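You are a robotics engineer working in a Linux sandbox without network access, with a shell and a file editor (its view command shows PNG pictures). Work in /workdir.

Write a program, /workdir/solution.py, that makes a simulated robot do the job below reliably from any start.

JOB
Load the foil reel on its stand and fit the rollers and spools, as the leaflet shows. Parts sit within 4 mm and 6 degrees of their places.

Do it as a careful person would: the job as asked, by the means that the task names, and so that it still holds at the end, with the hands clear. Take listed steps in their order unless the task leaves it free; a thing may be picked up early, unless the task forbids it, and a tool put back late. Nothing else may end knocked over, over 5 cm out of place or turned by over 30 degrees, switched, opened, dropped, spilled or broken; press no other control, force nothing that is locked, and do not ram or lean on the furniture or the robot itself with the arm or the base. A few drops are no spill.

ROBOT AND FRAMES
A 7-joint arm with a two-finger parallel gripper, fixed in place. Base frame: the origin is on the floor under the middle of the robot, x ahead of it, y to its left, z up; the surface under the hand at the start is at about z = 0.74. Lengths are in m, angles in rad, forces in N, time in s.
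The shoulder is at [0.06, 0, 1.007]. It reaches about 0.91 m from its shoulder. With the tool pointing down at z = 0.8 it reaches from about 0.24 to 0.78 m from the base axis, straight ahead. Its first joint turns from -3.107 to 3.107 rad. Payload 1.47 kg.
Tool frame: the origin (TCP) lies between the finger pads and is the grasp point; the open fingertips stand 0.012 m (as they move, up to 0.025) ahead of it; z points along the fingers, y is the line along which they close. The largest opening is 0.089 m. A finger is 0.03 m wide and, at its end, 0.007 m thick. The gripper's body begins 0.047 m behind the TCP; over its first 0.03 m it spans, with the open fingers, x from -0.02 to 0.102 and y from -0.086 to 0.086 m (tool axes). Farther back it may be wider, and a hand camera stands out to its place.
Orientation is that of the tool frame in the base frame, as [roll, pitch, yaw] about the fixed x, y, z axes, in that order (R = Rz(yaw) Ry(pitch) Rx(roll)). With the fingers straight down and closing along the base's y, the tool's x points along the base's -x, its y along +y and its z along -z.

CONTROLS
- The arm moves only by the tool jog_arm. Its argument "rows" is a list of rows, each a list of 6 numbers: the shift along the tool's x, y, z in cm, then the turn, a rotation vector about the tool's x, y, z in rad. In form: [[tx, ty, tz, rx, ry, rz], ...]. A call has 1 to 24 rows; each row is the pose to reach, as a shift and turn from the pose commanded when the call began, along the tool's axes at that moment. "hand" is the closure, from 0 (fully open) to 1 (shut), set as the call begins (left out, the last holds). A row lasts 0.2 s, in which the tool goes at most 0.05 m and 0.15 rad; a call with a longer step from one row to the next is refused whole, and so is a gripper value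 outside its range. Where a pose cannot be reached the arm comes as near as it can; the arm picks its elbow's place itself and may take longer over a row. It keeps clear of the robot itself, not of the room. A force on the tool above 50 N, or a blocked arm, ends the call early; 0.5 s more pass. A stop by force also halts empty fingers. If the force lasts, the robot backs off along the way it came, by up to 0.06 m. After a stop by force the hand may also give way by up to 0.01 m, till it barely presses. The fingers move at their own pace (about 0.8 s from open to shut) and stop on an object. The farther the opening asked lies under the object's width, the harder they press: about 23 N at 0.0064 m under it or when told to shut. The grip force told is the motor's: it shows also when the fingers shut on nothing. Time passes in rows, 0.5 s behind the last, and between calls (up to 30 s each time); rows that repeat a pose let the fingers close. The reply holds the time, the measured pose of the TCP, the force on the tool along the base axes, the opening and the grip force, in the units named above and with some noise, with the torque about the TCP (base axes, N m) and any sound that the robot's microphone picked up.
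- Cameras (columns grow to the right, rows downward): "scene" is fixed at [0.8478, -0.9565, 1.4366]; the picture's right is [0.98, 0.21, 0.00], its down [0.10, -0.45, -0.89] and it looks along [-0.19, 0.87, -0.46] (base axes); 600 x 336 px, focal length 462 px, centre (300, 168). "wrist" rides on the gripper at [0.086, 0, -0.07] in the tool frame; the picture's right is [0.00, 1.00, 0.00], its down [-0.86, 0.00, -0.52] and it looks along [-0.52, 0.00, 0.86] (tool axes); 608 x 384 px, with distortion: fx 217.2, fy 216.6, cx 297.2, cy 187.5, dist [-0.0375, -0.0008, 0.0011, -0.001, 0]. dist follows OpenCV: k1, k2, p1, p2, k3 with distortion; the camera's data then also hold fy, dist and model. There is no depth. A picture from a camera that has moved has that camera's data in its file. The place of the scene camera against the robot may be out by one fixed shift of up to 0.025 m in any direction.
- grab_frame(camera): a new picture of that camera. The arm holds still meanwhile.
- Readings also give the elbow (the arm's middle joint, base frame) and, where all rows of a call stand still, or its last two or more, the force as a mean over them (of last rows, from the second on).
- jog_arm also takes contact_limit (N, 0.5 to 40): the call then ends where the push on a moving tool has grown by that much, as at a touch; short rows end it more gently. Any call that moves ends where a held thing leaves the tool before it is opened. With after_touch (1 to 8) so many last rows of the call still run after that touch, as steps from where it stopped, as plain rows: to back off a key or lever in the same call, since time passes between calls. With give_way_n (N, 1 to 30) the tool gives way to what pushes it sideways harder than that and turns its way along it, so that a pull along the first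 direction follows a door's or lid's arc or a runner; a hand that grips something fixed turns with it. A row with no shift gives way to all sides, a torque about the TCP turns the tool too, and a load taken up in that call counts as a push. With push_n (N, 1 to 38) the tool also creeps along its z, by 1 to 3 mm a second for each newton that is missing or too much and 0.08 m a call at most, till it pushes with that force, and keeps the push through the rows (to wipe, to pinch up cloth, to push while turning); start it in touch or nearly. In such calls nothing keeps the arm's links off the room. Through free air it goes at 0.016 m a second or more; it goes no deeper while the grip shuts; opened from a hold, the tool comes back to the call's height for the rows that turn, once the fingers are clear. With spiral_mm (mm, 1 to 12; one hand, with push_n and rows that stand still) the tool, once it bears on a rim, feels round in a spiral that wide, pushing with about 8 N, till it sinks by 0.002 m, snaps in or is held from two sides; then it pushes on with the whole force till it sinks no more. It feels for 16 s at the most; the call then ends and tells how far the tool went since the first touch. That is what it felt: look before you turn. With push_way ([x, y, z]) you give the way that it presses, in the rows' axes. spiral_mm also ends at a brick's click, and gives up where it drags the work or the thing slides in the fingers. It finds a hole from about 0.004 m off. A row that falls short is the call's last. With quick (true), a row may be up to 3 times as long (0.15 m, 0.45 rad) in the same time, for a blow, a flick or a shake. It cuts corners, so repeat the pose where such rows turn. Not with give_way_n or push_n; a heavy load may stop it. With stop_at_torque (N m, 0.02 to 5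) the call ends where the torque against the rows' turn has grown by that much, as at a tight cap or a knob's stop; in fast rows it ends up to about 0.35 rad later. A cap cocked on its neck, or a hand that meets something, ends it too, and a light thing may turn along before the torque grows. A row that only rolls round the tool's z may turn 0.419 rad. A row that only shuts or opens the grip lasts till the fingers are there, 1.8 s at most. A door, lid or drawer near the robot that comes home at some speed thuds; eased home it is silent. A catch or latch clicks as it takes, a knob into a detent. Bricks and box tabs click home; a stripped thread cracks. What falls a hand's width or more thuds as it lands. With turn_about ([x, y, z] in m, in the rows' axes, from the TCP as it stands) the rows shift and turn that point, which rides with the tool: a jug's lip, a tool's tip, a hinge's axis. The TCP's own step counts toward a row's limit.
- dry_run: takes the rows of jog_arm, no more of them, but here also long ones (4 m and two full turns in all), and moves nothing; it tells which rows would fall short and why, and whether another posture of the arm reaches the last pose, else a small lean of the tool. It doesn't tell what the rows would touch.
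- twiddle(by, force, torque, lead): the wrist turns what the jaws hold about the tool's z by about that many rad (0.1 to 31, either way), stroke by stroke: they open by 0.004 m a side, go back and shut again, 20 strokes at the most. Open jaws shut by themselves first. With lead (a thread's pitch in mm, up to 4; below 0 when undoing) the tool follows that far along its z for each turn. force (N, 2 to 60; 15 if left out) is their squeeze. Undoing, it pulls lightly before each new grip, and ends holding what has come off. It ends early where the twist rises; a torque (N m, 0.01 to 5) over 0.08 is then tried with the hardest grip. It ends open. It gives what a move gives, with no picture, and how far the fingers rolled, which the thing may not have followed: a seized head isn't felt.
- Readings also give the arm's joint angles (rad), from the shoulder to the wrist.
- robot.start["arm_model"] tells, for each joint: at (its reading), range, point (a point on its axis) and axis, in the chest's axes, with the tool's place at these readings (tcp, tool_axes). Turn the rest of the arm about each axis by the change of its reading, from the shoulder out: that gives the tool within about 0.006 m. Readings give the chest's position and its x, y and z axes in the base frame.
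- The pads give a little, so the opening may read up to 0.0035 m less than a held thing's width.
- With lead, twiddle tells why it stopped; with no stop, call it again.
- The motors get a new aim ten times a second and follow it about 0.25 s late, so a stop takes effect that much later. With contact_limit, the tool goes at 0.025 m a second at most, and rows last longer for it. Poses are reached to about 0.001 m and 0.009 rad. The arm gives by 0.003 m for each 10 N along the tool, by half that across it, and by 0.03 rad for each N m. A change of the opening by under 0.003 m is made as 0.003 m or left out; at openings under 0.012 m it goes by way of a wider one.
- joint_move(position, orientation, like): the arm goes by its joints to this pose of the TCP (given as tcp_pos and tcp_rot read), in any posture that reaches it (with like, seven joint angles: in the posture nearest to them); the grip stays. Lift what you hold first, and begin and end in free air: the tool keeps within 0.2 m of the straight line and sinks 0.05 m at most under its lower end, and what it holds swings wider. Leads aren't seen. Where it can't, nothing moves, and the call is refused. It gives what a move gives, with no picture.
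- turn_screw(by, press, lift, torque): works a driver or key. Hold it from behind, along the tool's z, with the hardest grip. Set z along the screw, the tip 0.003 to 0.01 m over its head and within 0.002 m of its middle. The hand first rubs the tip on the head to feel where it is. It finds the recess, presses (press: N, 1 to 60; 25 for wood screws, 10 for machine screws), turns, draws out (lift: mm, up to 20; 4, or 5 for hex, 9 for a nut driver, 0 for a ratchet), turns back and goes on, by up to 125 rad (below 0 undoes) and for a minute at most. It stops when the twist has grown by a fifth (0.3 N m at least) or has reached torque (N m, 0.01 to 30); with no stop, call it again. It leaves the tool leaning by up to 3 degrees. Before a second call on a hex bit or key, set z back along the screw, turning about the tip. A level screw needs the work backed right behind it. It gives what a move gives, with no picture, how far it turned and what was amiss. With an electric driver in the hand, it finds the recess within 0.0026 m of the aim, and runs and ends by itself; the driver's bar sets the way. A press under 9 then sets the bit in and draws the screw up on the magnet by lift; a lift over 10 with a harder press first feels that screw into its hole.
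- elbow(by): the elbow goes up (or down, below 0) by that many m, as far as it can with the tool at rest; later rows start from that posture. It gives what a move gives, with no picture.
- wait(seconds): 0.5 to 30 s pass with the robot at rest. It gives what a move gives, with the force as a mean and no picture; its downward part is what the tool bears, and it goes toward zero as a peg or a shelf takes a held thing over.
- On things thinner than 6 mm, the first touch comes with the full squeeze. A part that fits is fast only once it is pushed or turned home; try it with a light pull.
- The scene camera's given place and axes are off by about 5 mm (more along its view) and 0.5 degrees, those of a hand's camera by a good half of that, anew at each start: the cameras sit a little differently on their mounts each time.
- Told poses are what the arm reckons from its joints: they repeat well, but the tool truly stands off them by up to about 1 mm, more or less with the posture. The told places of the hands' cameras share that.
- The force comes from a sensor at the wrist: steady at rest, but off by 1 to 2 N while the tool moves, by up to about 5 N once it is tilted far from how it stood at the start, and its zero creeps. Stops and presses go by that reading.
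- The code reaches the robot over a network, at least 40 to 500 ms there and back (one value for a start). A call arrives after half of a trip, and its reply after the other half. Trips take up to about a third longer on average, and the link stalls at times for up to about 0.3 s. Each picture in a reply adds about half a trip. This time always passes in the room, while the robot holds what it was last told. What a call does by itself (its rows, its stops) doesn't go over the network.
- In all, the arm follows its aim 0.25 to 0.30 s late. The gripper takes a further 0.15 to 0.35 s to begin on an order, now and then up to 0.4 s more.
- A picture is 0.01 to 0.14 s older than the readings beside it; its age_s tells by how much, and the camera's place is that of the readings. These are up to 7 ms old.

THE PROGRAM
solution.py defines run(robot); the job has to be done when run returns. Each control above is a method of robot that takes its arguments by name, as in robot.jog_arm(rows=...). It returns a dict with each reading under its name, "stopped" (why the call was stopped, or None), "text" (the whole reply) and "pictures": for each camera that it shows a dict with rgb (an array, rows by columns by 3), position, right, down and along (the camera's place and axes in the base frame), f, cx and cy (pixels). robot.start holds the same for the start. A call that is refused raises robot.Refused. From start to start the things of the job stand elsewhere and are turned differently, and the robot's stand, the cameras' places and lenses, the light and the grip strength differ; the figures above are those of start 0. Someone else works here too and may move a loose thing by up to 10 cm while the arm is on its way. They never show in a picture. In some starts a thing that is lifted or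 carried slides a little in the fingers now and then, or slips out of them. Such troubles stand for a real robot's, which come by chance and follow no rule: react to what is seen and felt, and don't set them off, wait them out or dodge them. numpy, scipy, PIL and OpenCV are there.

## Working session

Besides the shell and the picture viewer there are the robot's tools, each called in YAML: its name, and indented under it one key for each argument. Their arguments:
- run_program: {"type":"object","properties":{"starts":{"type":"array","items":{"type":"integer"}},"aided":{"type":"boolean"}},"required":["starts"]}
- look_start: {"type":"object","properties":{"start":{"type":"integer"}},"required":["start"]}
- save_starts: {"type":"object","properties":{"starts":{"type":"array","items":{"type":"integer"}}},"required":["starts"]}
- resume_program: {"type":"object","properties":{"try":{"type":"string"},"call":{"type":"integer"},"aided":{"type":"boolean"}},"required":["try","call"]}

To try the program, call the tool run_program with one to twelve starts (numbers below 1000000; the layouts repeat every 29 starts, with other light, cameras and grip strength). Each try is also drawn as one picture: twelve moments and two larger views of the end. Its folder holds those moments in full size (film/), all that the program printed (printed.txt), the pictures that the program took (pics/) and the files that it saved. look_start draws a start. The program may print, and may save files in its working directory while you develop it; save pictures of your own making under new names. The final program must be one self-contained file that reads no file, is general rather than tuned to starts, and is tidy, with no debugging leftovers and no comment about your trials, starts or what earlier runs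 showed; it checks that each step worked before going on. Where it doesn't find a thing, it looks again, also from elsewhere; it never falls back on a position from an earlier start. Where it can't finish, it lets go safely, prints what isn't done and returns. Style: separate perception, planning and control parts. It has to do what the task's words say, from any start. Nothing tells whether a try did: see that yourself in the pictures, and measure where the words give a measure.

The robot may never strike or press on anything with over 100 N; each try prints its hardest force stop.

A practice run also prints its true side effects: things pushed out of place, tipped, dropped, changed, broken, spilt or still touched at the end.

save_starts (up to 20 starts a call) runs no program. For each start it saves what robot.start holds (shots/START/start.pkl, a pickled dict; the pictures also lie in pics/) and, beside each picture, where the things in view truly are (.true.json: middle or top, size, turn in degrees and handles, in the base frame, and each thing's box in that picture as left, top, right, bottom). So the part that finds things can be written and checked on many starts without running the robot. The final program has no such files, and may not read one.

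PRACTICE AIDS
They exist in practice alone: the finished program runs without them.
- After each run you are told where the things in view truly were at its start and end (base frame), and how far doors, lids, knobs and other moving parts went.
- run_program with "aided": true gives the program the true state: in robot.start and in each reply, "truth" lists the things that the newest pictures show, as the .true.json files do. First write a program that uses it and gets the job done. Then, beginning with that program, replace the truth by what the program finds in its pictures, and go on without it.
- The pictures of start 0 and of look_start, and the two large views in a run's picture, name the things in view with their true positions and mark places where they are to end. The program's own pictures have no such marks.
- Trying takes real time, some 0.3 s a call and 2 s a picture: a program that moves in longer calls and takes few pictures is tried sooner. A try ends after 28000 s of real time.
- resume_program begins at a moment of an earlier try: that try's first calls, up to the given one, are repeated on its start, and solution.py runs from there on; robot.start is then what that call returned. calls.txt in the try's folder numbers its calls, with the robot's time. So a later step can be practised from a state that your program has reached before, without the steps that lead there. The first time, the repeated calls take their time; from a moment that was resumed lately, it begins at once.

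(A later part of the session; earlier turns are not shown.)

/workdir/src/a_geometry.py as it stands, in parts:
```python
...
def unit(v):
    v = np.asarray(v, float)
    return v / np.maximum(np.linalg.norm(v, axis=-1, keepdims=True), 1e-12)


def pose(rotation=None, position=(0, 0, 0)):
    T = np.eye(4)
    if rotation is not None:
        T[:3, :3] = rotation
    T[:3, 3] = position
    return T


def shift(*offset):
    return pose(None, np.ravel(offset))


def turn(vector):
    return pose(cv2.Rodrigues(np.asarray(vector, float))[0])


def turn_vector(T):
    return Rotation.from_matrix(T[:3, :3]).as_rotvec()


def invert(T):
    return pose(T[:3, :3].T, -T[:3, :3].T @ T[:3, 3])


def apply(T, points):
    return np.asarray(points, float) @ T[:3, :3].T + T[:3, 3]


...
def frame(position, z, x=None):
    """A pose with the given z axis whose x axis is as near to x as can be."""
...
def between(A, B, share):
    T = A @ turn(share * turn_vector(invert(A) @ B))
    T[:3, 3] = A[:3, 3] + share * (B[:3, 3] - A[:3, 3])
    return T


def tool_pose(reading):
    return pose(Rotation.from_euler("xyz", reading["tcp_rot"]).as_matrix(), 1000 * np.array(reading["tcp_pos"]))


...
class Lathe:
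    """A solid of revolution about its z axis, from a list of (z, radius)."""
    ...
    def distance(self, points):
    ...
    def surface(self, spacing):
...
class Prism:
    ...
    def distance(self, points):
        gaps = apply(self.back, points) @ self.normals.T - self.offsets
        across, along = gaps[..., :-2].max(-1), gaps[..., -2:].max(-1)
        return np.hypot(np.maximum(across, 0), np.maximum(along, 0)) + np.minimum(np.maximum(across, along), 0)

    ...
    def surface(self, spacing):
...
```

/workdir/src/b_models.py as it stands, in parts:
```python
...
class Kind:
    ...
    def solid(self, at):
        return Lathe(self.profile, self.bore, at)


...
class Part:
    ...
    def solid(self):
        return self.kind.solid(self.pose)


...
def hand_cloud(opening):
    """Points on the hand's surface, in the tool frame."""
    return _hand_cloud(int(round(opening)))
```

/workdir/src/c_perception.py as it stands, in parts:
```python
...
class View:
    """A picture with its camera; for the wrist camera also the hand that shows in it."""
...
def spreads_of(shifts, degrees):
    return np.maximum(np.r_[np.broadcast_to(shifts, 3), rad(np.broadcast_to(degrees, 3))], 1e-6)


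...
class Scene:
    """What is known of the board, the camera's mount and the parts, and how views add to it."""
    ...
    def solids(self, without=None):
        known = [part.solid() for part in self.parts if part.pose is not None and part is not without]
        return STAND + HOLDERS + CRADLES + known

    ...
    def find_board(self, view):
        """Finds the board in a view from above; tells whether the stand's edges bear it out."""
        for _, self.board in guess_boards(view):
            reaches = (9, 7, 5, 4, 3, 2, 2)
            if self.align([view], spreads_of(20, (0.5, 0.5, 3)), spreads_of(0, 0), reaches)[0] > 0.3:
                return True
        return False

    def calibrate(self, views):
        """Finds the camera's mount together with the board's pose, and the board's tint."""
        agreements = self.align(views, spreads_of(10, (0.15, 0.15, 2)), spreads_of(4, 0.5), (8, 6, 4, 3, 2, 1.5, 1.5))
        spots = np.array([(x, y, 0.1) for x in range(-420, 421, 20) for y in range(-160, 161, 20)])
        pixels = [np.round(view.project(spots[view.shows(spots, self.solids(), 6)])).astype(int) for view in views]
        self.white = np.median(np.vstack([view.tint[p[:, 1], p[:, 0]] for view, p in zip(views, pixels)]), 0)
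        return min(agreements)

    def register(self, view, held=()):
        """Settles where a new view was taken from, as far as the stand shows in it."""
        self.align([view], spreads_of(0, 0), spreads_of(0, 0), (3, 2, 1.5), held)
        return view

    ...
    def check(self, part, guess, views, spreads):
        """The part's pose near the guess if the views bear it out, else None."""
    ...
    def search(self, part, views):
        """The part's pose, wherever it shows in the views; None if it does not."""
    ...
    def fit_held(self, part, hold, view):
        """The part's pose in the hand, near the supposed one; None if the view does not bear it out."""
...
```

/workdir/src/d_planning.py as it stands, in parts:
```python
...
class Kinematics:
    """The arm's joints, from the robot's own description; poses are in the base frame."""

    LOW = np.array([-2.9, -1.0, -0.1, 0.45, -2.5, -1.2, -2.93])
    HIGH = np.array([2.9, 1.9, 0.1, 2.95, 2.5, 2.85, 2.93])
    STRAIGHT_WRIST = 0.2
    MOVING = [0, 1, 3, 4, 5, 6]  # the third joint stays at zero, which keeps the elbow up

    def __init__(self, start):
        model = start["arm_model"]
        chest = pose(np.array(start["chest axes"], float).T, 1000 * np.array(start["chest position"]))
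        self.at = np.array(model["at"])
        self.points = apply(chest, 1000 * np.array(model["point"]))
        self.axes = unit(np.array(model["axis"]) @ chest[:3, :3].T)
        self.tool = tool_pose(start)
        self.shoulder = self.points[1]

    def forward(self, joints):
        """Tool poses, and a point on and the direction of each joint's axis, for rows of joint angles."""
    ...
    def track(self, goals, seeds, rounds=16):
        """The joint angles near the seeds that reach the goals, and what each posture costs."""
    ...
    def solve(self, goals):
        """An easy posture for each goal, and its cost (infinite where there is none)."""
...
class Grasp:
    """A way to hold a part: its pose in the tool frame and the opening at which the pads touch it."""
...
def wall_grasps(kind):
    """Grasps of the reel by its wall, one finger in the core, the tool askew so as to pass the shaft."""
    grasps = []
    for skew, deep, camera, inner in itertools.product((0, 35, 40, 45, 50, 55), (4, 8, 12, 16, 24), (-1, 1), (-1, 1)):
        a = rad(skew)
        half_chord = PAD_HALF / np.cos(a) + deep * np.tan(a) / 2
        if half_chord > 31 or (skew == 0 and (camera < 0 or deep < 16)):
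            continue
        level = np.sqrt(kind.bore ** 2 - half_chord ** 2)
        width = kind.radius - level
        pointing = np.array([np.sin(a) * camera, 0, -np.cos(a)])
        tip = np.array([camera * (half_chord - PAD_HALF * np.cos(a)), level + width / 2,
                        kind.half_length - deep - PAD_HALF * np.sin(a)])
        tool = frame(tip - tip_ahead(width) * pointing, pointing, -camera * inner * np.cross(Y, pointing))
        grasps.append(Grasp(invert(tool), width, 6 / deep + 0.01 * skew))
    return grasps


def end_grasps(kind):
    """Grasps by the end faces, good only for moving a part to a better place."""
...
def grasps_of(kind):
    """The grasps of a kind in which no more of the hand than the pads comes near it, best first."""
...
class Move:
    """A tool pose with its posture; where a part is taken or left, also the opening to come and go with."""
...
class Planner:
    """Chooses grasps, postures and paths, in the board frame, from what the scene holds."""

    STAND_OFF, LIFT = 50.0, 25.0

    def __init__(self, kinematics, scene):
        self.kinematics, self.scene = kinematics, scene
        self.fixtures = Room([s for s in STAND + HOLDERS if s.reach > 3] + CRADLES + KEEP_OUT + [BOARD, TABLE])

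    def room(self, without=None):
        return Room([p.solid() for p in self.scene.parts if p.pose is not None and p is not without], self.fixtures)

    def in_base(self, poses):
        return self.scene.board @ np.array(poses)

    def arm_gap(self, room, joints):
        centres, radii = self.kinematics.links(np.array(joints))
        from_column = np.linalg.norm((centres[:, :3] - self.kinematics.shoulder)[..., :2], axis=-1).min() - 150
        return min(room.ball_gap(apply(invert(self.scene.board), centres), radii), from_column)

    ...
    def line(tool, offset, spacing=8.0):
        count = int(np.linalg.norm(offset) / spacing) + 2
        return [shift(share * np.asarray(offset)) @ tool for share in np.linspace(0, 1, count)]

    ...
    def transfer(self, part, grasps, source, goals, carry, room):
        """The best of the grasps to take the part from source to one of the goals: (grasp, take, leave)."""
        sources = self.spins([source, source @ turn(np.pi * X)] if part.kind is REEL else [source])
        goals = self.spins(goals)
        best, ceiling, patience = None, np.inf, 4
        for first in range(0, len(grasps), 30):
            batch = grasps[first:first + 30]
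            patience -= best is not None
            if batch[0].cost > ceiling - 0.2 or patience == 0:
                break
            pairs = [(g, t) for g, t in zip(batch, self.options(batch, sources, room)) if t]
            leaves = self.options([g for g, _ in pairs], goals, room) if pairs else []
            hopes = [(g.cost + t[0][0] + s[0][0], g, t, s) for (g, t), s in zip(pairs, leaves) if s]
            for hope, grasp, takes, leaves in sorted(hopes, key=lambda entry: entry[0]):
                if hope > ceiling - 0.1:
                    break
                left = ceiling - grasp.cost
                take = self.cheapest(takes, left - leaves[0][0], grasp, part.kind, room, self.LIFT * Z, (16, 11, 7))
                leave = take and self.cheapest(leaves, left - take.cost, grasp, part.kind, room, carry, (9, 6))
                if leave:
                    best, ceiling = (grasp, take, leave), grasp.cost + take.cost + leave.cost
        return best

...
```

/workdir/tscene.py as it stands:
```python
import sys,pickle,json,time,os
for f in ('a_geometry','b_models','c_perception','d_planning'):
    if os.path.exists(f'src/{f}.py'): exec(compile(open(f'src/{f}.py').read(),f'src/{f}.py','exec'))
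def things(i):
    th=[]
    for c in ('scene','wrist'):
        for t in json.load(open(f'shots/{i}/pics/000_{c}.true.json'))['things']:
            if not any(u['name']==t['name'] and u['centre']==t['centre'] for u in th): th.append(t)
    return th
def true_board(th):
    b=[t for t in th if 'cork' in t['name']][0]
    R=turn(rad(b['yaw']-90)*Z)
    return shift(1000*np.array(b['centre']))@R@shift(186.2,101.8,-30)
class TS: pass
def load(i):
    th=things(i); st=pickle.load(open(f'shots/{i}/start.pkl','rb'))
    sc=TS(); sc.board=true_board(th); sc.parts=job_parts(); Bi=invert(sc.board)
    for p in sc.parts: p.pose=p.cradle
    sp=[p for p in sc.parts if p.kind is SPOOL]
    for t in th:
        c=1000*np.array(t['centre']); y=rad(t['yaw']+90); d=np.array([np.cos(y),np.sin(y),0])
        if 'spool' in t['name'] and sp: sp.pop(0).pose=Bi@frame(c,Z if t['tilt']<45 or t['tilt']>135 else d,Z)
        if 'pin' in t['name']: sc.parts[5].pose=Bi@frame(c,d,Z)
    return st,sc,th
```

```bash
cd /workdir; python - <<'E'
s=open('src/c_perception.py').read()
s=s.replace("spreads_of(0, 0), reaches)[0] > 0.3:","spreads_of(0, 0), reaches)[0] > 0.5:")
open('src/c_perception.py','w').write(s)
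s=open('src/d_planning.py').read()
s=s.replace("HIGH = np.array([2.9, 1.9, 0.1, 2.95,","HIGH = np.array([2.9, 1.9, 0.1, 3.06,")
s=s.replace("STAND_OFF, LIFT = 50.0, 25.0","STAND_OFF, LIFT, FREE = 42.0, 25.0, 18.0")
s=s.replace("itertools.product((0, 35, 40, 45, 50, 55), (4, 8, 12, 16, 24), (-1, 1), (-1, 1))","itertools.product((35, 40, 45, 50), (2, 4, 6), (-1, 1), (-1, 1))")
s=s.replace("""        if half_chord > 31 or (skew == 0 and (camera < 0 or deep < 16)):
            continue
""","").replace("6 / deep + 0.01 * skew","2 / deep + 0.01 * skew")
s=s.replace("room, carry, (9, 6))","room, carry, (9, 6, 4))")
s=s.replace("""        self.shoulder = self.points[1]
""","""        self.shoulder = self.points[1]
        self.camera = invert(self.tool) @ View(start["pictures"]["wrist"]).told
""")
s+='''
    def relocation(self, part):
        """How to take the part and set it down where a straight plan exists; None if there is no such way."""
        kind, room = part.kind, self.room(part)
        foot = apply(invert(self.scene.board), self.kinematics.shoulder)
        spots = np.array([(x, y, 0.0) for x in range(-380, 381, 20) for y in range(-120, 121, 20)])
        pad = Lathe([(26, kind.body.reach + 25), (45, kind.body.reach + 25)]).surface(10)
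        others = [s for s in self.scene.solids(part) if s.reach > 3]
        clear = np.min([solid.distance(spots + 5 * Z) for solid in others], 0) - kind.body.reach
        merit = np.minimum(clear, 55) - 0.15 * np.abs(np.linalg.norm((spots - foot)[:, :2], axis=1) - 560)
        merit -= 0.02 * np.linalg.norm(spots - part.pose[:3, 3], axis=1)
        chosen = []
        for k in np.argsort(-merit):
            if clear[k] > 8 and len(chosen) < 3 and all(np.linalg.norm(spots[k] - spot) > 70 for spot in chosen):
                chosen.append(spots[k])
        grasps = sorted(grasps_of(kind) + end_grasps(kind), key=lambda grasp: grasp.cost)
        for spot, (tilt, height) in itertools.product(chosen, kind.rests[:2]):
            goals = [shift(spot + height * Z) @ turn(yaw * Z) @ turn(rad(tilt) * Y)
                     for yaw in (rad(np.arange(0, 360, 45)) if tilt % 180 else [0])]
            goals = [goal for goal in goals if self.plan(part, goal)]
            goals += [goal @ turn(np.pi * X) for goal in goals if kind.reversible]
            plan = goals and self.transfer(part, grasps, part.pose, goals, self.LIFT * Z, room)
            if plan:
                return plan
        return None

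    # ----- looking and travelling

    def lookout(self, target, way, distance, joints, cloud, room):
        """A pose from which the hand's camera sees the target from about that far, looking about that way."""
        aim = frame(target, way)
        views = [(aim @ turn(rad(off) * np.array([np.cos(side), np.sin(side), 0])) @ turn(roll * Z)
                  @ shift(0, 0, -distance * far) @ turn(-rad(10) * X), 0.04 * off + 2 * (far - 1))
                 for off in (0, 15, 30) for side in rad(np.arange(0, 360 if off else 1, 60))
                 for roll in rad(np.arange(0, 360, 20)) for far in (1, 1.2, 1.5)]
        tools = np.array([camera for camera, _ in views]) @ invert(self.kinematics.camera)
        postures, cost = self.kinematics.solve(self.in_base(tools))
        cost += [price for _, price in views] + 0.7 * (1 + tools[:, 2, 2]) + 0.1 * np.abs(postures - joints).max(1)
        for k in np.argsort(cost)[:np.isfinite(cost).sum()]:
            if room.gaps(cloud[::3], tools[[k]])[0] > self.FREE + 2 and self.arm_gap(room, postures[[k]]) > 25:
                return Move(tools[k], postures[k])
        return None

    def exits(self, move, cloud, room):
        """Ways straight out into free air from a move, as (length, the move at their end)."""
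        gap = room.gaps(cloud, [move.tool])[0]
        found = [(0, move)] if gap > self.FREE else []
        back = -move.tool[:3, 2]
        inward = unit((apply(invert(self.scene.board), self.kinematics.shoulder) - move.tool[:3, 3]) * [1, 1, 0])
        for extra, way in enumerate((Z, back, unit(Z + back), unit(Z + inward), unit(Z + X))):
            poses = [shift(length * way) @ move.tool for length in range(0, 211, 7)]
            gaps = room.gaps(cloud[::2], poses)
            joints, cost = self.kinematics.track(self.in_base(poses), np.tile(move.joints, (len(poses), 1)))
            jumps = np.abs(np.diff(joints, axis=0, prepend=joints[:1])).max(1)
            sound = np.cumprod((gaps > min(gap, 7) - 1) & np.isfinite(cost) & (jumps < 0.25))
            found += [(7 * k + 3 * extra, Move(poses[k], joints[k])) for k in (2, 4, 7, 11, 16, 22, 30)
                      if sound[k] and gaps[k] > self.FREE]
        return found

    def swing_is_free(self, start, end, cloud, room):
        joints = np.linspace(start, end, int(np.abs(end - start).max() / 0.025) + 2)
        tools = invert(self.scene.board) @ self.kinematics.forward(joints)[0]
        return (tools[:, 2, 3].min() > TABLE_Z and tools[:, 2, 2].max() < 0.4
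                and all(room.gaps(cloud[::4], tools[k::3]).min() > self.FREE - 4 for k in range(min(3, len(tools))))
                and self.arm_gap(room, joints[::2]) > 10)

    def route(self, start, goal, cloud, room):
        """A way from start to goal: (end of the straight way out, postures to swing through, start of the way in)."""
        pairs = sorted(itertools.product(self.exits(start, cloud, room), self.exits(goal, cloud, room)),
                       key=lambda pair: pair[0][0] + pair[1][0] + 0.5 * max(pair[0][0], pair[1][0]))
        for raised in (0, 0.25, 0.5):
            for (_, out), (_, entry) in pairs[:400 if raised == 0 else 100]:
                middle = (out.joints + entry.joints) / 2 + raised * np.array([0, -1, 0, 0.3, 0, 0, 0])
                corners = [out.joints, middle, entry.joints] if raised else [out.joints, entry.joints]
                legs = list(zip(corners, corners[1:]))
                if all(self.swing_is_free(a, b, cloud, room) for a, b in legs):
                    postures = [q for a, b in legs for q in np.linspace(a, b, self.pieces(a, b) + 1)[1:]]
                    return out, postures, entry
        return None

    @staticmethod
    def pieces(start, end):
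        """Into how many moves a swing is cut, so that each stays near a straight line."""
        return int(np.max(np.abs(end - start) / [0.9, 0.9, 0.9, 1.2, 1.2, 1.2, 3.0])) + 1
'''
s=s.replace("        pad = Lathe([(26, kind.body.reach + 25), (45, kind.body.reach + 25)]).surface(10)\n","")
open('src/d_planning.py','w').write(s)
E
cat > tplan.py <<'E'
from tscene import *
def desc(m): 
    z=m.tool[:3,2]; x=m.tool[:3,0]
    return f"z{z.round(2).tolist()} x{x.round(1).tolist()} q{m.joints[[1,3,4,5,6]].round(1).tolist()} c{m.cost:.1f} g{m.gape:.0f}"
V='-v' in sys.argv
for i in map(int,[a for a in sys.argv[1:] if a!='-v']):
    st,ts,th=load(i); sc=Scene(); sc.board=ts.board; sc.parts=ts.parts
    P=Planner(Kinematics(st),sc); s=f'layout {i}:'; t0=time.time()
    here=Move(invert(sc.board)@tool_pose(st),np.array(st['joint angles']))
    def go(m,cloud,room,name):
        global here,s
        if m is None: s+=f' [{name} NOPOSE]'; return
        r=P.route(here,m,cloud,room)
        if r is None: s+=f' [{name} NOROUTE]'
        elif V: print('    route',name,round(np.linalg.norm(r[0].tool[:3,3]-here.tool[:3,3])),len(r[1]),round(np.linalg.norm(r[2].tool[:3,3]-m.tool[:3,3])))
        here=m
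    def off(m,d):
        T=shift(d)@m.tool; return Move(T,P.kinematics.track(P.in_base([T]),[m.joints])[0][0])
    room=P.room()
    for tg,az,el,d in [((-20,10,30),180,45,220),((-20,10,30),270,80,220),((-20,10,30),0,50,220),((-20,10,30),90,50,230),((290,10,0),30,70,270),((330,10,0),200,65,270)]:
        w=np.array([np.cos(rad(el))*np.cos(rad(az)),np.cos(rad(el))*np.sin(rad(az)),-np.sin(rad(el))])
        m=P.lookout(np.array(tg,float),w,d,here.joints,hand_cloud(89),room)
        if V and m: m.gape=0; print('  look',desc(m),(m.tool@P.kinematics.camera)[:3,2].round(2),m.tool[:3,3].round())
        go(m,hand_cloud(89),room,'look')
    for p in sc.parts:
        if p.pose is None: p.pose=p.seat; continue
        for rep in range(2):
            t=time.time(); r=P.plan(p); rel=r is None; n=p.kind.name[-6:]
            if rel: r=P.relocation(p)
            if V or rel: print(' ',i,n,'RELOC' if rel else '',f'{time.time()-t:.1f}s', 'NONE' if r is None else f'G{r[0].cost:.1f} {r[0].hold[:3,3].round().tolist()}{r[0].hold[:3,2].round(1).tolist()} | {desc(r[1])} | {desc(r[2])}',flush=True)
            if r is None: s+=f' {n}:NONE'; break
            g,a,b=r; s+=f' {n[-3:]}:{g.cost+a.cost+b.cost:.1f}'
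            go(off(a,-P.STAND_OFF*a.tool[:3,2]),hand_cloud(a.gape),P.room(),n+' to')
            here=off(a,P.LIFT*Z); go(off(b,P.LIFT*Z if rel else -p.run*p.way),np.vstack([hand_cloud(g.width),apply(g.hold,p.kind.cloud)]),P.room(p),n+' carry')
            here=off(b,-P.STAND_OFF*b.tool[:3,2]); p.pose=b.tool@g.hold
            if not rel: break
    print(s,f'{time.time()-t0:.0f}s',flush=True)
E
export OMP_NUM_THREADS=1 OPENBLAS_NUM_THREADS=1; python tplan.py -v 0; (timeout 500 python tplan.py $(seq 1 14) > v/p1.txt 2>&1 & timeout 500 python tplan.py $(seq 15 28) > v/p2.txt 2>&1; wait; cat v/p1.txt v/p2.txt)
```

```text
  look z[-0.46, 0.23, -0.85] x[0.8, 0.6, -0.2] q[0.4, 1.7, 0.6, 1.2, -0.0] c0.0 g0 [-0.79 -0.11 -0.6 ] [ 38. -26. 147.]
    route look 0 1 0
  look z[-0.0, 0.19, -0.98] x[-0.0, 1.0, 0.2] q[0.1, 2.1, 0.1, 0.7, -0.5] c0.0 g0 [ 0.   -0.34 -0.94] [-20. -23. 162.]
    route look 0 1 0
  look z[0.34, 0.12, -0.93] x[-0.9, 0.3, -0.3] q[0.1, 2.1, -0.5, 0.7, -1.2] c0.0 g0 [ 0.76 -0.06 -0.65] [-60.  -8. 158.]
    route look 0 1 0
  look z[0.0, 0.32, -0.95] x[0.0, -0.9, -0.3] q[0.0, 2.2, 0.3, 0.6, 2.5] c0.0 g0 [-0.    0.77 -0.64] [-20. -34. 168.]
    route look 0 2 0
  look z[0.46, -0.15, -0.87] x[0.4, -0.9, 0.3] q[0.7, 1.2, -0.6, 1.1, 2.3] c0.0 g0 [ 0.2   0.32 -0.93] [209.  27. 163.]
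    route look 0 1 0
  look z[0.07, 0.2, -0.98] x[0.9, 0.3, 0.1] q[0.9, 0.8, 0.1, 1.2, 0.3] c0.0 g0 [-0.43  0.02 -0.9 ] [329. -24. 180.]
    route look 0 1 0
  0 e disc  0.9s G1.6 [12.0, 0.0, 11.0][-1.0, 0.0, 0.0] | z[0.0, -0.0, -1.0] x[-1.0, -0.0, -0.0] q[0.1, 2.5, -0.0, 0.6, -1.7] c0.0 g76 | z[0.0, -0.0, -1.0] x[-1.0, -0.0, -0.0] q[0.5, 1.6, -0.0, 1.0, -1.8] c1.0 g69
    route e disc to 0 2 0
    route e disc carry 28 2 77
  0 e cone  0.7s G1.3 [15.0, 0.0, 11.0][-1.0, 0.0, 0.0] | z[0.0, -0.0, -1.0] x[-1.0, -0.0, -0.0] q[0.5, 1.8, -0.0, 0.8, -1.6] c0.0 g89 | z[0.0, -0.0, -1.0] x[-1.0, -0.0, -0.0] q[0.6, 1.6, -0.0, 1.0, -1.9] c0.0 g84
    route e cone to 0 1 14
    route e cone carry 154 1 77
  0 l reel  4.3s G1.0 [35.0, -44.0, 33.0][-0.8, 0.0, -0.6] | z[0.64, 0.0, -0.77] x[0.8, -0.0, 0.6] q[0.7, 1.5, -0.6, 1.4, 2.4] c0.2 g48 | z[-0.64, 0.75, -0.13] x[-0.8, -0.6, 0.1] q[0.7, 1.7, 1.6, 1.4, 2.4] c2.5 g36
    route l reel to 77 2 77
  0 e cone  0.5s G1.2 [-32.0, 0.0, 18.0][-1.0, 0.0, 0.0] | z[-0.0, 0.34, -0.94] x[1.0, 0.0, -0.0] q[1.0, 1.0, 0.4, 1.0, 0.3] c0.3 g52 | z[-0.0, 0.0, -1.0] x[1.0, 0.0, -0.0] q[0.7, 1.3, 0.0, 1.1, 1.1] c0.1 g45
    route e cone to 28 1 49
    route e cone carry 14 1 14
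  0 collar  0.8s G0.0 [0.0, 0.0, 18.0][-1.0, 0.0, 0.0] | z[0.0, -0.0, -1.0] x[-1.0, -0.0, -0.0] q[0.8, 1.5, -0.0, 0.9, -2.4] c0.0 g54 | z[0.0, -0.0, -1.0] x[-1.0, -0.0, -0.0] q[0.7, 1.3, -0.0, 1.1, -2.0] c1.2 g47
    route collar to 28 2 0
    route collar carry 0 1 28
  0 ck pin  0.9s G1.7 [-31.0, 0.0, 18.0][-1.0, 0.0, 0.0] | z[0.0, -0.0, -1.0] x[-0.9, 0.3, -0.0] q[1.1, 0.8, -0.0, 1.2, -1.9] c0.6 g34 | z[-0.77, 0.64, -0.0] x[-0.0, 0.0, 1.0] q[1.1, 1.2, 1.4, 1.7, -2.3] c0.7 g27
    route ck pin to 14 1 0
    route ck pin carry 49 2 77
  0 roller  0.3s G2.0 [0.0, 0.0, 21.0][1.0, 0.0, 0.0] | z[0.0, 0.0, -1.0] x[1.0, 0.0, 0.0] q[0.3, 2.3, 0.0, 0.6, 1.8] c0.4 g38 | z[0.0, 0.64, -0.77] x[1.0, -0.0, 0.0] q[0.4, 2.4, -1.1, -0.5, 2.1] c0.6 g31
    route roller to 49 3 0
    route roller carry 77 2 112
  0 roller  0.2s G2.0 [0.0, 0.0, 21.0][-1.0, 0.0, 0.0] | z[0.0, -0.0, -1.0] x[-1.0, -0.0, -0.0] q[0.1, 2.5, -0.0, 0.5, -1.3] c0.4 g38 | z[-0.0, 0.0, -1.0] x[1.0, -0.0, -0.0] q[0.3, 2.1, 0.0, 0.7, 1.2] c0.1 g28
    route roller to 49 2 28
    route roller carry 14 1 28
  0  spool  0.7s G1.9 [-7.0, 0.0, 15.0][0.5, 0.0, -0.9] | z[0.5, 0.04, -0.87] x[0.9, 0.1, 0.5] q[1.1, 1.0, -0.5, 0.6, 0.9] c0.8 g42 | z[0.17, -0.47, -0.87] x[0.3, -0.8, 0.5] q[0.5, 1.9, -0.3, 1.2, 2.8] c0.9 g35
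    route  spool to 14 1 0
    route  spool carry 14 1 49
  0  spool  0.4s G1.9 [-7.0, 0.0, 15.0][0.5, 0.0, -0.9] | z[0.48, 0.13, -0.87] x[0.8, 0.2, 0.5] q[1.1, 1.1, -0.5, 0.6, 0.8] c0.8 g42 | z[0.17, -0.47, -0.87] x[0.3, -0.8, 0.5] q[0.6, 1.8, -0.4, 1.2, 2.6] c0.7 g35
    route  spool to 77 1 0
    route  spool carry 0 1 28
layout 0: isc:2.7 one:1.3 eel:3.8 [l reel carry NOROUTE] one:1.7 lar:1.2 pin:3.1 ler:3.0 ler:2.6 ool:3.6 ool:3.4 17s
layout 1: isc:2.7 one:1.4 eel:3.2 one:1.6 lar:1.2 [collar carry NOROUTE] pin:4.0 ler:3.0 ler:2.6 ool:3.3 ool:1.8 20s
layout 2: isc:2.7 one:1.3 eel:3.1 [l reel carry NOROUTE] one:1.6 lar:1.2 pin:3.0 ler:3.0 ler:2.6 ool:2.5 ool:3.0 20s
layout 3: isc:2.7 one:1.3 eel:2.5 one:1.5 lar:1.2 pin:3.9 ler:3.1 ler:2.6 ool:1.7 ool:1.7 15s
layout 4: isc:2.7 one:1.3 eel:2.6 [l reel to NOROUTE] [l reel carry NOROUTE] one:1.5 lar:1.2 pin:3.0 ler:3.0 ler:2.6 ool:4.8 ool:2.5 17s
layout 5: isc:2.7 one:1.4 eel:3.2 one:1.6 lar:1.2 [collar carry NOROUTE] pin:3.0 ler:3.0 ler:2.6 ool:1.7 ool:2.9 18s
  6 ck pin RELOC 42.0s NONE
layout 6: isc:2.7 one:1.3 eel:2.6 [l reel carry NOROUTE] one:1.5 lar:1.2 ck pin:NONE ler:3.0 ler:2.6 ool:1.7 ool:3.2 56s
layout 7: isc:2.7 one:1.3 eel:3.2 one:1.5 lar:1.2 pin:3.0 ler:3.0 ler:2.6 ool:1.8 ool:3.1 13s
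layout 8: isc:2.7 one:1.3 eel:3.2 one:1.5 lar:1.2 pin:3.2 ler:3.0 ler:2.6 ool:3.9 ool:1.7 15s
layout 9: isc:2.7 one:1.3 eel:2.5 [l reel carry NOROUTE] one:1.5 lar:1.2 pin:4.2 ler:3.0 ler:2.6 ool:1.7 ool:1.7 10s
  10 ck pin RELOC 27.2s NONE
layout 10: isc:2.7 one:1.4 eel:3.2 one:1.6 lar:1.2 [collar carry NOROUTE] ck pin:NONE ler:3.0 ler:2.6 ool:1.7 ool:2.0 37s
  11 ck pin RELOC 5.2s G1.6 [12.0, 0.0, 21.0][1.0, 0.0, 0.0] | z[0.12, 0.12, -0.98] x[0.7, -0.7, 0.0] q[1.2, 0.7, -0.1, 1.0, 1.9] c1.1 g29 | z[-0.0, -0.0, -1.0] x[0.7, -0.7, 0.0] q[0.7, 1.6, -0.0, 0.8, 1.8] c0.0 g27
layout 11: isc:2.7 one:1.3 eel:2.6 [l reel carry NOROUTE] one:1.5 lar:1.2 pin:2.7 pin:3.0 ler:3.0 ler:2.6 ool:3.9 ool:1.7 17s
  12 ck pin RELOC 24.4s NONE
layout 12: isc:2.7 one:1.3 eel:3.2 one:1.5 lar:1.2 ck pin:NONE ler:3.0 ler:2.6 ool:1.7 ool:2.5 36s
  13 ck pin RELOC 4.5s G0.5 [12.0, 0.0, 18.0][1.0, 0.0, 0.0] | z[0.0, 0.0, -1.0] x[0.4, 0.9, 0.0] q[0.5, 2.0, 0.0, 0.7, -0.2] c0.6 g34 | z[-0.0, 0.0, -1.0] x[-1.0, 0.0, 0.0] q[0.6, 1.8, 0.0, 0.8, -2.1] c0.6 g27
  13  spool RELOC 3.0s G2.8 [-12.0, 0.0, 10.0][0.5, 0.0, 0.9] | z[0.87, 0.02, -0.5] x[0.5, 0.0, 0.9] q[1.4, 0.7, -1.3, 0.8, 1.8] c1.2 g42 | z[-0.61, 0.61, -0.5] x[-0.4, 0.4, 0.9] q[0.8, 1.8, 1.2, 1.2, -2.5] c0.8 g35
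layout 13: isc:2.7 one:1.3 eel:2.6 [l reel carry NOROUTE] one:1.5 lar:1.2 pin:1.8 pin:3.0 ler:3.0 ler:2.6 ool:4.9 ool:4.4 ool:1.7 21s
  14 ck pin RELOC 4.1s G1.7 [-25.0, 0.0, 16.0][-1.0, 0.0, -0.3] | z[0.14, 0.22, -0.97] x[0.5, 0.8, 0.3] q[1.1, 1.0, -0.0, 0.8, 0.1] c0.4 g34 | z[-0.26, -0.0, -0.97] x[-1.0, 0.0, 0.3] q[0.8, 1.5, 0.2, 1.1, -2.3] c0.4 g27
  14  spool RELOC 3.2s G2.6 [-7.0, 0.0, 18.0][1.0, 0.0, 0.3] | z[0.26, 0.0, -0.97] x[1.0, 0.0, 0.3] q[1.1, 0.9, -0.2, 0.9, 0.8] c0.3 g42 | z[-0.26, 0.0, -0.97] x[-1.0, -0.0, 0.3] q[0.8, 1.4, 0.2, 1.1, -2.3] c0.1 g35
layout 14: isc:2.7 one:1.3 eel:2.6 [l reel carry NOROUTE] one:1.5 lar:1.2 pin:2.6 pin:3.0 ler:3.0 ler:2.6 ool:3.0 ool:4.4 ool:1.7 21s
  15 ck pin RELOC 7.5s G2.0 [-8.0, 0.0, 18.0][0.0, 1.0, 0.0] | z[0.32, 0.12, -0.94] x[0.9, 0.3, 0.3] q[1.2, 0.8, -0.3, 0.9, 0.8] c0.5 g70 | z[-0.0, 0.0, -1.0] x[0.7, -0.7, -0.0] q[1.0, 1.0, -0.0, 1.1, 1.8] c0.0 g63
layout 15: isc:2.7 one:1.3 eel:3.2 one:1.5 lar:1.2 pin:2.6 pin:4.1 ler:3.0 ler:2.6 ool:1.7 ool:1.7 30s
layout 16: isc:2.7 one:1.3 eel:3.1 [l reel carry NOROUTE] one:1.5 lar:1.2 pin:3.0 ler:3.0 ler:2.6 ool:2.5 ool:1.7 19s
layout 17: isc:2.7 one:1.3 eel:2.5 [l reel carry NOROUTE] one:1.5 lar:1.2 pin:3.2 ler:3.0 ler:2.6 ool:1.7 ool:2.5 14s
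layout 18: isc:2.7 one:1.3 eel:2.5 one:1.5 lar:1.2 pin:3.2 ler:3.0 ler:2.6 ool:1.7 ool:3.7 14s
layout 19: isc:2.7 one:1.3 eel:2.7 [l reel carry NOROUTE] one:1.5 lar:1.2 pin:3.0 ler:3.0 ler:2.6 ool:3.5 ool:1.7 16s
layout 20: isc:2.7 one:1.3 eel:2.5 [l reel carry NOROUTE] one:1.5 lar:1.2 pin:4.3 ler:3.0 ler:2.6 ool:4.8 ool:1.7 17s
  21 l reel RELOC 40.4s NONE
  21 roller RELOC 6.2s NONE
layout 21: isc:2.7 one:1.4 l reel:NONE one:1.4 lar:1.3 pin:3.9 roller:NONE ler:2.4 ool:1.7 ool:1.7 57s
layout 22: isc:2.7 one:1.3 eel:2.5 [l reel carry NOROUTE] one:1.5 lar:1.2 ler:3.0 ler:2.6 ool:1.7 ool:1.7 10s
layout 23: isc:2.7 one:1.3 eel:3.1 [l reel carry NOROUTE] one:1.6 lar:1.2 pin:3.0 ler:3.0 ler:2.6 ool:2.9 ool:3.4 13s
  24  spool RELOC 9.4s NONE
layout 24: isc:2.7 one:1.3 [e cone carry NOROUTE] eel:3.3 one:1.6 lar:1.2 pin:3.0 ler:3.1 ler:2.6  spool:NONE ool:2.5 22s
  25 ck pin RELOC 2.4s G1.7 [-25.0, 0.0, 16.0][-1.0, 0.0, -0.3] | z[0.25, 0.07, -0.97] x[0.9, 0.3, 0.3] q[1.1, 0.9, -0.2, 0.9, 0.7] c0.4 g29 | z[-0.26, -0.0, -0.97] x[-1.0, 0.0, 0.3] q[0.6, 1.7, 0.3, 1.0, -2.3] c0.4 g27
layout 25: isc:2.7 one:1.3 eel:2.5 [l reel carry NOROUTE] one:1.5 lar:1.2 pin:2.6 pin:3.2 ler:3.0 ler:2.6 ool:4.1 ool:2.5 14s
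layout 26: isc:2.7 one:1.3 eel:2.5 [l reel carry NOROUTE] one:1.5 lar:1.2 pin:4.7 ler:3.0 ler:2.6 ool:1.7 ool:1.7 11s
  27 ck pin RELOC 2.2s G2.0 [-8.0, 0.0, 18.0][-0.0, -1.0, -0.0] | z[0.0, -0.0, -1.0] x[1.0, -0.2, 0.0] q[0.9, 1.3, -0.0, 0.9, 0.8] c0.5 g70 | z[-0.0, -0.0, -1.0] x[-1.0, 0.0, 0.0] q[0.5, 1.9, -0.0, 0.7, -2.0] c0.0 g63
layout 27: isc:2.7 one:1.3 eel:2.5 one:1.5 lar:1.2 pin:2.5 pin:3.2 ler:3.0 ler:2.6 ool:1.8 ool:1.7 13s
  28 ck pin RELOC 26.9s NONE
layout 28: isc:2.7 one:1.3 eel:2.7 [l reel carry NOROUTE] one:1.5 lar:1.2 ck pin:NONE ler:3.0 ler:2.6 ool:3.4 ool:1.7 37s
```

```bash
cd /workdir; cat > src/e_control.py <<'E'


# =============================================================================
# Control
# =============================================================================

class Arm:
    """The robot's controls, in mm and poses of the base frame."""

    MOST_ROWS = 24

    def __init__(self, robot):
        self.robot, self.reading = robot, robot.start

    @property
    def tool(self):
        return tool_pose(self.reading)

    @property
    def joints(self):
        return np.array(self.reading["joint angles"], float)

    @property
    def opening(self):
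        return 1000 * self.reading["opening"]

    def jog(self, poses, **options):
        """Goes through the poses, one to a row; tells whether the call ran to its end."""
        steps = [invert(self.tool) @ at for at in poses]
        rows = [[*map(float, step[:3, 3] / 10), *map(float, turn_vector(step))] for step in steps]
        self.reading = self.robot.jog_arm(rows=rows, **options)
        return not self.reading["stopped"]

    def glide(self, goal, stride=25.0, **options):
        """Goes straight to the goal, by stride mm a row; tells whether nothing stopped it."""
        while True:
            start = self.tool
            way = invert(start) @ goal
            count = int(max(np.linalg.norm(way[:3, 3]) / stride, np.linalg.norm(turn_vector(way)) / 0.1)) + 1
            if not self.jog([between(start, goal, (k + 1) / count) for k in range(min(count, self.MOST_ROWS))], **options):
                return False
            if count <= self.MOST_ROWS:
                return True
            if np.linalg.norm(self.tool[:3, 3] - start[:3, 3]) < stride:
                return False

    def miss(self, goal):
        """How far the tool is from the goal, with a degree counting as a mm."""
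        way = invert(self.tool) @ goal
        return max(np.linalg.norm(way[:3, 3]), np.degrees(np.linalg.norm(turn_vector(way))))

    def settle(self, goal, within=0.15):
        """Takes up what is left of the way to a goal in free air."""
        for _ in range(3):
            if self.miss(goal) > within:
                self.glide(goal, 5.0)
        return self.miss(goal) < 2

    def swing(self, goal, joints):
        orientation = Rotation.from_matrix(goal[:3, :3]).as_euler("xyz")
        self.reading = self.robot.joint_move(position=(goal[:3, 3] / 1000).tolist(), orientation=orientation.tolist(),
                                             like=joints.tolist())
        return not self.reading["stopped"]

    def set_opening(self, opening):
        self.jog([self.tool], hand=float(np.clip(1 - opening / MAX_OPENING, 0, 1)))

    def feel(self):
        """The force and the torque on the tool at rest."""
        self.reading = self.robot.wait(seconds=0.5)
        return np.array(self.reading["ft_force"], float), np.array(self.reading["ft_torque"], float)

    def view(self, opening=None):
        picture = self.robot.grab_frame(camera="wrist")["pictures"]["wrist"]
        return View(picture, self.tool, self.opening if opening is None else opening)
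E
cat > src/f_job.py <<'E'


# =============================================================================
# The job
# =============================================================================

class Setback(Exception):
    """A step did not work; the part is tried again from a fresh look."""


def heading(azimuth, dip):
    return np.array([np.cos(rad(dip)) * np.cos(rad(azimuth)), np.cos(rad(dip)) * np.sin(rad(azimuth)), -np.sin(rad(dip))])


def ring_search(pitch, rings):
    """Offsets in a plane on a honeycomb, from the middle outwards."""
    points = [pitch * np.array([i + j / 2, j * 0.866]) for i in range(-rings, rings + 1) for j in range(-rings, rings + 1)]
    return sorted((p for p in points if np.hypot(*p) < pitch * (rings + 0.1)),
                  key=lambda p: (round(np.hypot(*p), 3), np.arctan2(p[1], p[0])))


class Job:
    """Runs the steps, in the board frame."""

    TRIES = 6
    STIFFNESS = 6.7  # N for each mm that the arm gives sideways

    def __init__(self, robot):
        self.robot = robot
        self.arm, self.scene = Arm(robot), Scene()
        self.planner = Planner(Kinematics(robot.start), self.scene)
        self.board = None  # the board's pose by the newest view
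        self.held = None   # (part, grasp)

    # ----- moving and looking

    @property
    def tool(self):
        return invert(self.board) @ self.arm.tool

    def cloud(self):
        cloud = hand_cloud(max(self.arm.opening, 19))
        if self.held:
            part, grasp = self.held
            cloud = np.vstack([cloud, apply(grasp.hold, part.kind.cloud)])
        return cloud

    def glide(self, tool, *pace, **options):
        return self.arm.glide(self.board @ tool, *pace, **options)

    def near(self, move, offset):
        """The move shifted by an offset."""
        tool = shift(offset) @ move.tool
        return Move(tool, self.planner.kinematics.track(self.planner.in_base([tool]), [move.joints])[0][0])

    def travel(self, goal):
        """Goes to the goal through free air."""
        start = Move(self.tool, self.arm.joints)
        route = self.planner.route(start, goal, self.cloud(), self.planner.room())
        if route is None:
            raise Setback("no free way there")
        out, postures, entry = route
        done = out is start or self.glide(out.tool, 15)
        for joints in postures[:-1]:
            done = done and self.arm.swing(self.planner.kinematics.forward(joints[None])[0][0], joints)
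        done = done and self.arm.swing(self.board @ entry.tool, entry.joints)
        if not (done and (entry is goal or self.glide(goal.tool, 12))):
            raise Setback("the arm was stopped on its way")

    def look(self):
        held = [(self.held[0].kind, self.held[1].hold)] if self.held else []
        view = self.scene.register(self.arm.view(self.held[1].width + 1 if self.held else None), held)
        self.board = view.board
        return view

    def go_to_see(self, target, way, distance):
        move = self.planner.lookout(np.array(target, float), way, distance, self.arm.joints, self.cloud(), self.planner.room())
        if move is None:
            raise Setback("no pose to look from")
        self.travel(move)

    def views_of(self, *sights):
        views = []
        for target, azimuth, dip, distance in sights:
            self.go_to_see(target, heading(azimuth, dip), distance)
            views.append(self.look())
        return views

    # ----- the survey

    def survey(self):
        scene = self.scene
        first = View(self.robot.start["pictures"]["wrist"], self.arm.tool, self.arm.opening)
        if not scene.find_board(first):
            raise Setback("the stand was not found")
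        self.board = scene.board
        for part in scene.parts:
            part.pose = part.cradle
        views = [first]
        for azimuth, dip in ((180, 42), (270, 82), (90, 50), (0, 45)):
            self.go_to_see((-20, 10, 30), heading(azimuth, dip), 220)
            views.append(self.arm.view())
        scene.calibrate(views)
        self.board = scene.board
        views += self.views_of(((290, 10, 0), 30, 70, 270), ((330, 10, 0), 200, 65, 270))
        for part in scene.parts:
            if part.cradle is not None:
                part.pose = scene.check(part, part.cradle, views, spreads_of(2, 2))
        for part in scene.parts:
            if part.pose is None:
                part.pose = scene.search(part, views[::-1])

    def find(self, part):
        """Looks for a part all over the work."""
        part.pose = None
        for x in (290, -290, 0):
            views = self.views_of(((x, 0, 0), 30, 70, 290), ((x, 0, 0), 200, 65, 290))
            part.pose = self.scene.search(part, views)
            if part.pose is not None:
                return
        raise Setback("it was not found")

    # ----- taking a part

    def pick(self, part, grasp, take):
        self.arm.set_opening(take.gape)
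        self.travel(self.near(take, -self.planner.STAND_OFF * take.tool[:3, 2]))
        view = self.look()
        seen = self.scene.check(part, part.pose, [view], spreads_of((4, 4, 0.7), (0.5, 1, 6)))
        if seen is None:
            part.pose = None
            raise Setback("it is not where it was")
        tool, part.pose = seen @ invert(part.pose) @ take.tool, seen
        self.arm.settle(self.board @ shift(-self.planner.STAND_OFF * tool[:3, 2]) @ tool, 0.3)
        if not self.glide(tool, 3.0, contact_limit=6):
            self.glide(shift(-self.planner.STAND_OFF * tool[:3, 2]) @ tool, 10)
            raise Setback("the fingers touched something")
        self.arm.set_opening(grasp.width - 8)
        self.arm.feel()
        if abs(self.arm.opening - grasp.width + 1) > 4:
            self.let_go(take.gape)
            raise Setback("the fingers did not close on it")
        self.held, part.pose = (part, Grasp(grasp.hold, grasp.width)), None
        self.glide(shift(self.planner.LIFT * Z) @ self.tool, 5)

    def let_go(self, gape):
        self.arm.set_opening(gape)
        self.held = None
        self.glide(self.tool @ shift(0, 0, -self.planner.STAND_OFF), 4.0, contact_limit=10)

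    def aim(self, leave):
        """The tool pose that puts the held part, as it now shows in the hand, where leave was to put it."""
        part, grasp = self.held
        goal = leave.tool @ leave.hold
        hold = self.scene.fit_held(part, grasp.hold, self.look())
        if hold is None:
            raise Setback("it does not show in the hand")
        grasp.hold = hold
        at = leave.tool @ hold
        upright = turn(np.cross(at[:3, 2], goal[:3, 2]))
        return shift(goal[:3, 3]) @ upright @ shift(-at[:3, 3]) @ leave.tool

    # ----- seating a part

    def insert(self, part, seated):
        """Runs the held part along its way until it is home."""
        way = part.way
        sides = frame([0, 0, 0], way)[:3, :2]
        tare, _ = self.arm.feel()
        offsets = iter(ring_search(0.45 if way @ X else 0.9, 3)[1:])
        centre, aside = np.zeros(3), np.zeros(3)
        for _ in range(80):
            left = (seated[:3, 3] - self.tool[:3, 3]) @ way
            slow = left < 12 or left > part.run - 36
            stride = 0.6 if slow else 2.5
            to = max(left - 14, -1.5) if slow else max(left - 45, 8)
            free = self.glide(shift(centre + aside - to * way) @ seated, stride, contact_limit=8)
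            force, torque = self.arm.feel()
            push = (force - tare) @ self.board[:3, :3]
            left = (seated[:3, 3] - self.tool[:3, 3]) @ way
            note("insert", left=left, free=free, push=push, torque=torque @ self.board[:3, :3], off=self.tool[:3, 3] - seated[:3, 3], text=self.arm.reading["stopped"])
            if left < 2 and (not free or to < 0 or push @ way < -3):
                return
            if not free or push @ way < -6:
                self.glide(shift(-2 * way) @ self.tool, 1.0)
                offset = next(offsets, None)
                if offset is None:
                    break
                aside = sides @ offset
                self.glide(shift(centre + aside - (left + 2) * way) @ seated, 1.0)
            else:
                sideways = push - (push @ way) * way
                centre = self.tool[:3, 3] - seated[:3, 3] + left * way + sideways / self.STIFFNESS * (np.linalg.norm(sideways) > 1.2)
                aside = np.zeros(3)
        raise Setback("it would not go in")

    def seat(self, part, leave):
        self.travel(self.near(leave, -part.run * part.way))
        for _ in range(2):
            seated = self.aim(leave)
            self.arm.settle(self.board @ shift(-part.run * part.way) @ seated)
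        self.insert(part, seated)
        self.let_go(leave.gape)
        part.pose = self.scene.check(part, part.seat, [self.look()], spreads_of(3, 3))
        note("seated", error=None if part.pose is None else invert(part.seat) @ part.pose)
        part.pose, part.seated = part.seat, True

    def put_down(self, part, leave):
        self.travel(self.near(leave, self.planner.LIFT * Z))
        down = self.aim(leave)
        self.glide(shift(3 * Z) @ down, 3.0, contact_limit=5)
        self.glide(shift(-1.5 * Z) @ down, 0.5, contact_limit=2)
        at = self.tool @ self.held[1].hold
        self.let_go(leave.gape)
        part.pose = at

    def fit(self, part):
        if part.pose is None:
            self.find(part)
        plan = self.planner.plan(part)
        straight = plan is not None
        plan = plan or self.planner.relocation(part)
        if plan is None:
            raise Setback("no grasp reaches it")
        grasp, take, leave = plan
        leave.hold = grasp.hold
        self.pick(part, grasp, take)
        if straight:
            self.seat(part, leave)
        else:
            self.put_down(part, leave)

    def run(self):
        self.survey()
        for part in self.scene.parts:
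            for _ in range(2):
                if not part.seated:
                    self.fit(part)


def run(robot):
    Job(robot).run()
E
cat > dev.py <<'E'


# ---- development hooks (not part of the final program)
import pickle as _pk, time as _tm
np.set_printoptions(precision=2, suppress=True, linewidth=200)
_N = [0]
def _six(T): return np.r_[T[:3, 3], np.degrees(turn_vector(T))]
def note(what, **kw):
    print("   ", what, *(f"{k}={_six(v) if getattr(v,'shape',0)==(4,4) else np.round(v,2) if isinstance(v,(float,np.ndarray)) else v}" for k, v in kw.items()), flush=True)
def _wrap(cls, name, after):
    old = getattr(cls, name)
    def new(self, *a, **k):
        t = _tm.process_time(); r = old(self, *a, **k); after(self, r, _tm.process_time() - t, *a, **k); return r
    setattr(cls, name, new)
def _view(self, opening=None):
    picture = self.robot.grab_frame(camera="wrist")["pictures"]["wrist"]
    _N[0] += 1; op = self.opening if opening is None else opening
    _pk.dump((picture, self.tool, op), open(f"v{_N[0]:03d}.pkl", "wb")); print(f"  view {_N[0]} t={self.reading['time']:.0f}")
    return View(picture, self.tool, op)
Arm.view = _view
def _stop(self, r, t, *a, **k):
    if self.reading["stopped"]: print("    STOP", self.reading["stopped"], self.reading["ft_force"])
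_wrap(Arm, "jog", _stop)
def _sw(self, r, t, goal, joints):
    _stop(self, r, t)
    if np.abs(self.joints - joints).max() > 0.1 or self.miss(goal) > 1.5: print("    swing", joints, self.joints, _six(invert(goal) @ self.tool))
_wrap(Arm, "swing", _sw)
_wrap(Arm, "set_opening", lambda s, r, t, o: print(f"    opening {o:.1f} -> {s.opening:.1f} F={s.reading['grasp_force']}"))
_wrap(Scene, "calibrate", lambda s, r, t, v: (note("calibrate", agree=r, mount=s.mount, board=s.board, white=s.white), _pk.dump((s.board, s.mount, s.white), open("cal.pkl", "wb"))))
_wrap(Scene, "register", lambda s, r, t, *a: note("register", d=invert(r.tool) @ invert(s.board) @ r.told_tool))
def _p(T): return None if T is None else np.r_[T[:3, 3], T[:3, 2]]
_wrap(Scene, "check", lambda s, r, t, part, g, *a: note("check " + part.kind.name, at=_p(r), d=None if r is None else r[:3, 3] - g[:3, 3], agree=_A[0]))
_wrap(Scene, "search", lambda s, r, t, part, *a: note("search " + part.kind.name, at=_p(r), t=t))
_wrap(Scene, "fit_held", lambda s, r, t, part, hold, v: note("held", d=None if r is None else np.r_[r[:3, 3] - hold[:3, 3], np.degrees(np.cross(hold[:3, 2], r[:3, 2]))], agree=_A[0], t=t))
_A = [0.0]; _fp = fit_part
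def fit_part(*a, **k):
    r = _fp(*a, **k); _A[0] = r[1]; return r
def _plan(s, r, t, part, *a):
    if a: return
    print(f"== {part.kind.name} {t:.1f}s", "NONE" if r is None else f"G{r[0].cost:.1f} {_p(r[0].hold)} take z{r[1].tool[:3,2]} x{r[1].tool[:3,0]} c{r[1].cost:.1f} leave z{r[2].tool[:3,2]} x{r[2].tool[:3,0]} c{r[2].cost:.1f}", flush=True)
_wrap(Planner, "plan", _plan); _wrap(Planner, "relocation", _plan)
_wrap(Job, "pick", lambda s, r, t, *a: note("lifted", opening=s.arm.opening, force=np.array(s.arm.reading["ft_force"]), q=s.arm.joints))
E
cat > build.sh <<'E'
#!/bin/bash
cd /workdir; cat src/[a-f]_*.py > solution.py; for f in "$@"; do cat $f >> solution.py; done; python -m py_compile solution.py && wc -l solution.py
E
chmod +x build.sh; ./build.sh dev.py
```

```text
1550 solution.py
```

run_program:
  starts: [3]

```text
start 3: the program crashed; ended at 74 s after 23 calls; force stops 0; side effects: none; picture: runs/007_start3/film.png
truly, at the start (base frame, m): cork brake disc middle [0.2, 0.364, 0.782], turned 45.0 degrees; core cone middle [0.3, 0.506, 0.806], turned 101.0 degrees; core cone middle [0.591, -0.004, 0.806], turned 169.0 degrees; narrow foil reel middle [0.207, 0.596, 0.812], turned 45.0 degrees; brass collar middle [0.513, 0.053, 0.771], turned 45.0 degrees; lock pin middle [0.754, 0.091, 0.761], turned -100.0 degrees; guide roller middle [0.131, 0.499, 0.763], turned -135.0 degrees; edge spool middle [0.515, 0.163, 0.767], turned -133.0 degrees; guide roller middle [0.085, 0.453, 0.763], turned -135.0 degrees; edge spool middle [0.482, 0.095, 0.767], turned -136.0 degrees
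truly, at the end (base frame, m): cork brake disc middle [0.2, 0.364, 0.782], turned 45.0 degrees; core cone middle [0.3, 0.506, 0.806], turned 101.0 degrees; core cone middle [0.591, -0.004, 0.806], turned 169.0 degrees; narrow foil reel middle [0.207, 0.596, 0.812], turned 45.0 degrees; brass collar middle [0.513, 0.053, 0.771], turned 45.0 degrees; lock pin middle [0.754, 0.091, 0.761], turned -100.0 degrees; guide roller middle [0.131, 0.499, 0.763], turned -135.0 degrees; edge spool middle [0.515, 0.163, 0.767], turned -133.0 degrees; guide roller middle [0.085, 0.453, 0.763], turned -135.0 degrees; edge spool middle [0.482, 0.095, 0.767], turned -136.0 degrees; reel stand middle [0.396, 0.325, 0.816], turned -45.0 degrees; reel parts board middle [0.403, 0.304, 0.759], turned -45.0 degrees
0.  ] [ 0.87  0.01  0.23  2.56  0.93 -0.05 -0.05] [ 0.22 -0.36 -0.03  0.15  0.08  0.  ]
  view 3 t=16
  view 4 t=24
    calibrate agree=0.19 mount=[ 1.22  0.98 -0.72  0.15 -0.16  0.05] board=[407.61 303.22 750.45  -0.12   0.08 -45.13] white=[ 0.03 -0.23  4.85]
  view 5 t=30
    register d=[-0.17 -0.31  0.06  0.04 -0.01 -0.02]
  view 6 t=34
    register d=[ 0.09 -0.34 -0.27  0.1  -0.01 -0.  ]
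    check cork brake disc at=[-187.49 -103.8    31.83    1.     -0.      0.02] d=[-1.29 -2.    1.83] agree=0.44
    check core cone at=None d=None agree=0.33
    check foil reel at=[-345.91   68.02   59.8     1.     -0.      0.01] d=[-0.51  0.22 -0.2 ] agree=0.6
    check core cone at=[350.22 -84.84  53.81  -1.    -0.    -0.  ] d=[-0.38  0.16 -0.19] agree=0.45
    check brass collar at=[254.53 -99.41  19.4    1.    -0.    -0.01] d=[-0.57  0.29  0.4 ] agree=0.54
    check guide roller at=[-330.83  -54.96   11.19    1.      0.02   -0.02] d=[-0.53 -0.76  0.19] agree=0.49
    check guide roller at=[-330.67 -119.5    10.23    1.      0.     -0.01] d=[-0.37 -0.2  -0.77] agree=0.54
    search core cone at=None t=2.99
    search lock pin at=[399.37  98.18   6.95   0.83   0.56  -0.04] t=2.93
    search edge spool at=[179.01 -20.06  14.89   0.01  -0.01   1.  ] t=12.66
    search edge spool at=[202.85 -92.41  14.78   0.01   0.02   1.  ] t=14.94
== cork brake disc 0.9s G1.6 [12.    0.   10.83  1.    0.    0.  ] take z[ 0.02 -0.   -1.  ] x[ 1.   -0.    0.02] c0.0 leave z[-0.  0. -1.] x[-1.  0.  0.] c1.0
    opening 76.0 -> 75.9 F=0.0
  view 7 t=74
    register d=[ 0.23  0.16  0.11 -0.01  0.02  0.03]
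    check cork brake disc at=None d=None agree=0.13
Traceback (most recent call last):
  File "solution.py", line 1508, in run
    Job(robot).run()
    ~~~~~~~~~~~~~~^^
  File "solution.py", line 1504, in run
    self.fit(part)
    ~~~~~~~~^^^^^^
  File "solution.py", line 1493, in fit
    self.pick(part, grasp, take)
    ~~~~~~~~~^^^^^^^^^^^^^^^^^^^
  File "solution.py", line 1521, in new
    t = _tm.process_time(); r = old(self, *a, **k); after(self, r, _tm.process_time() - t, *a, **k); return r
                                ~~~^^^^^^^^^^^^^^^
  File "solution.py", line 1398, in pick
    raise Setback("it is not where it was")
<run_path>.Setback: it is not where it was
```

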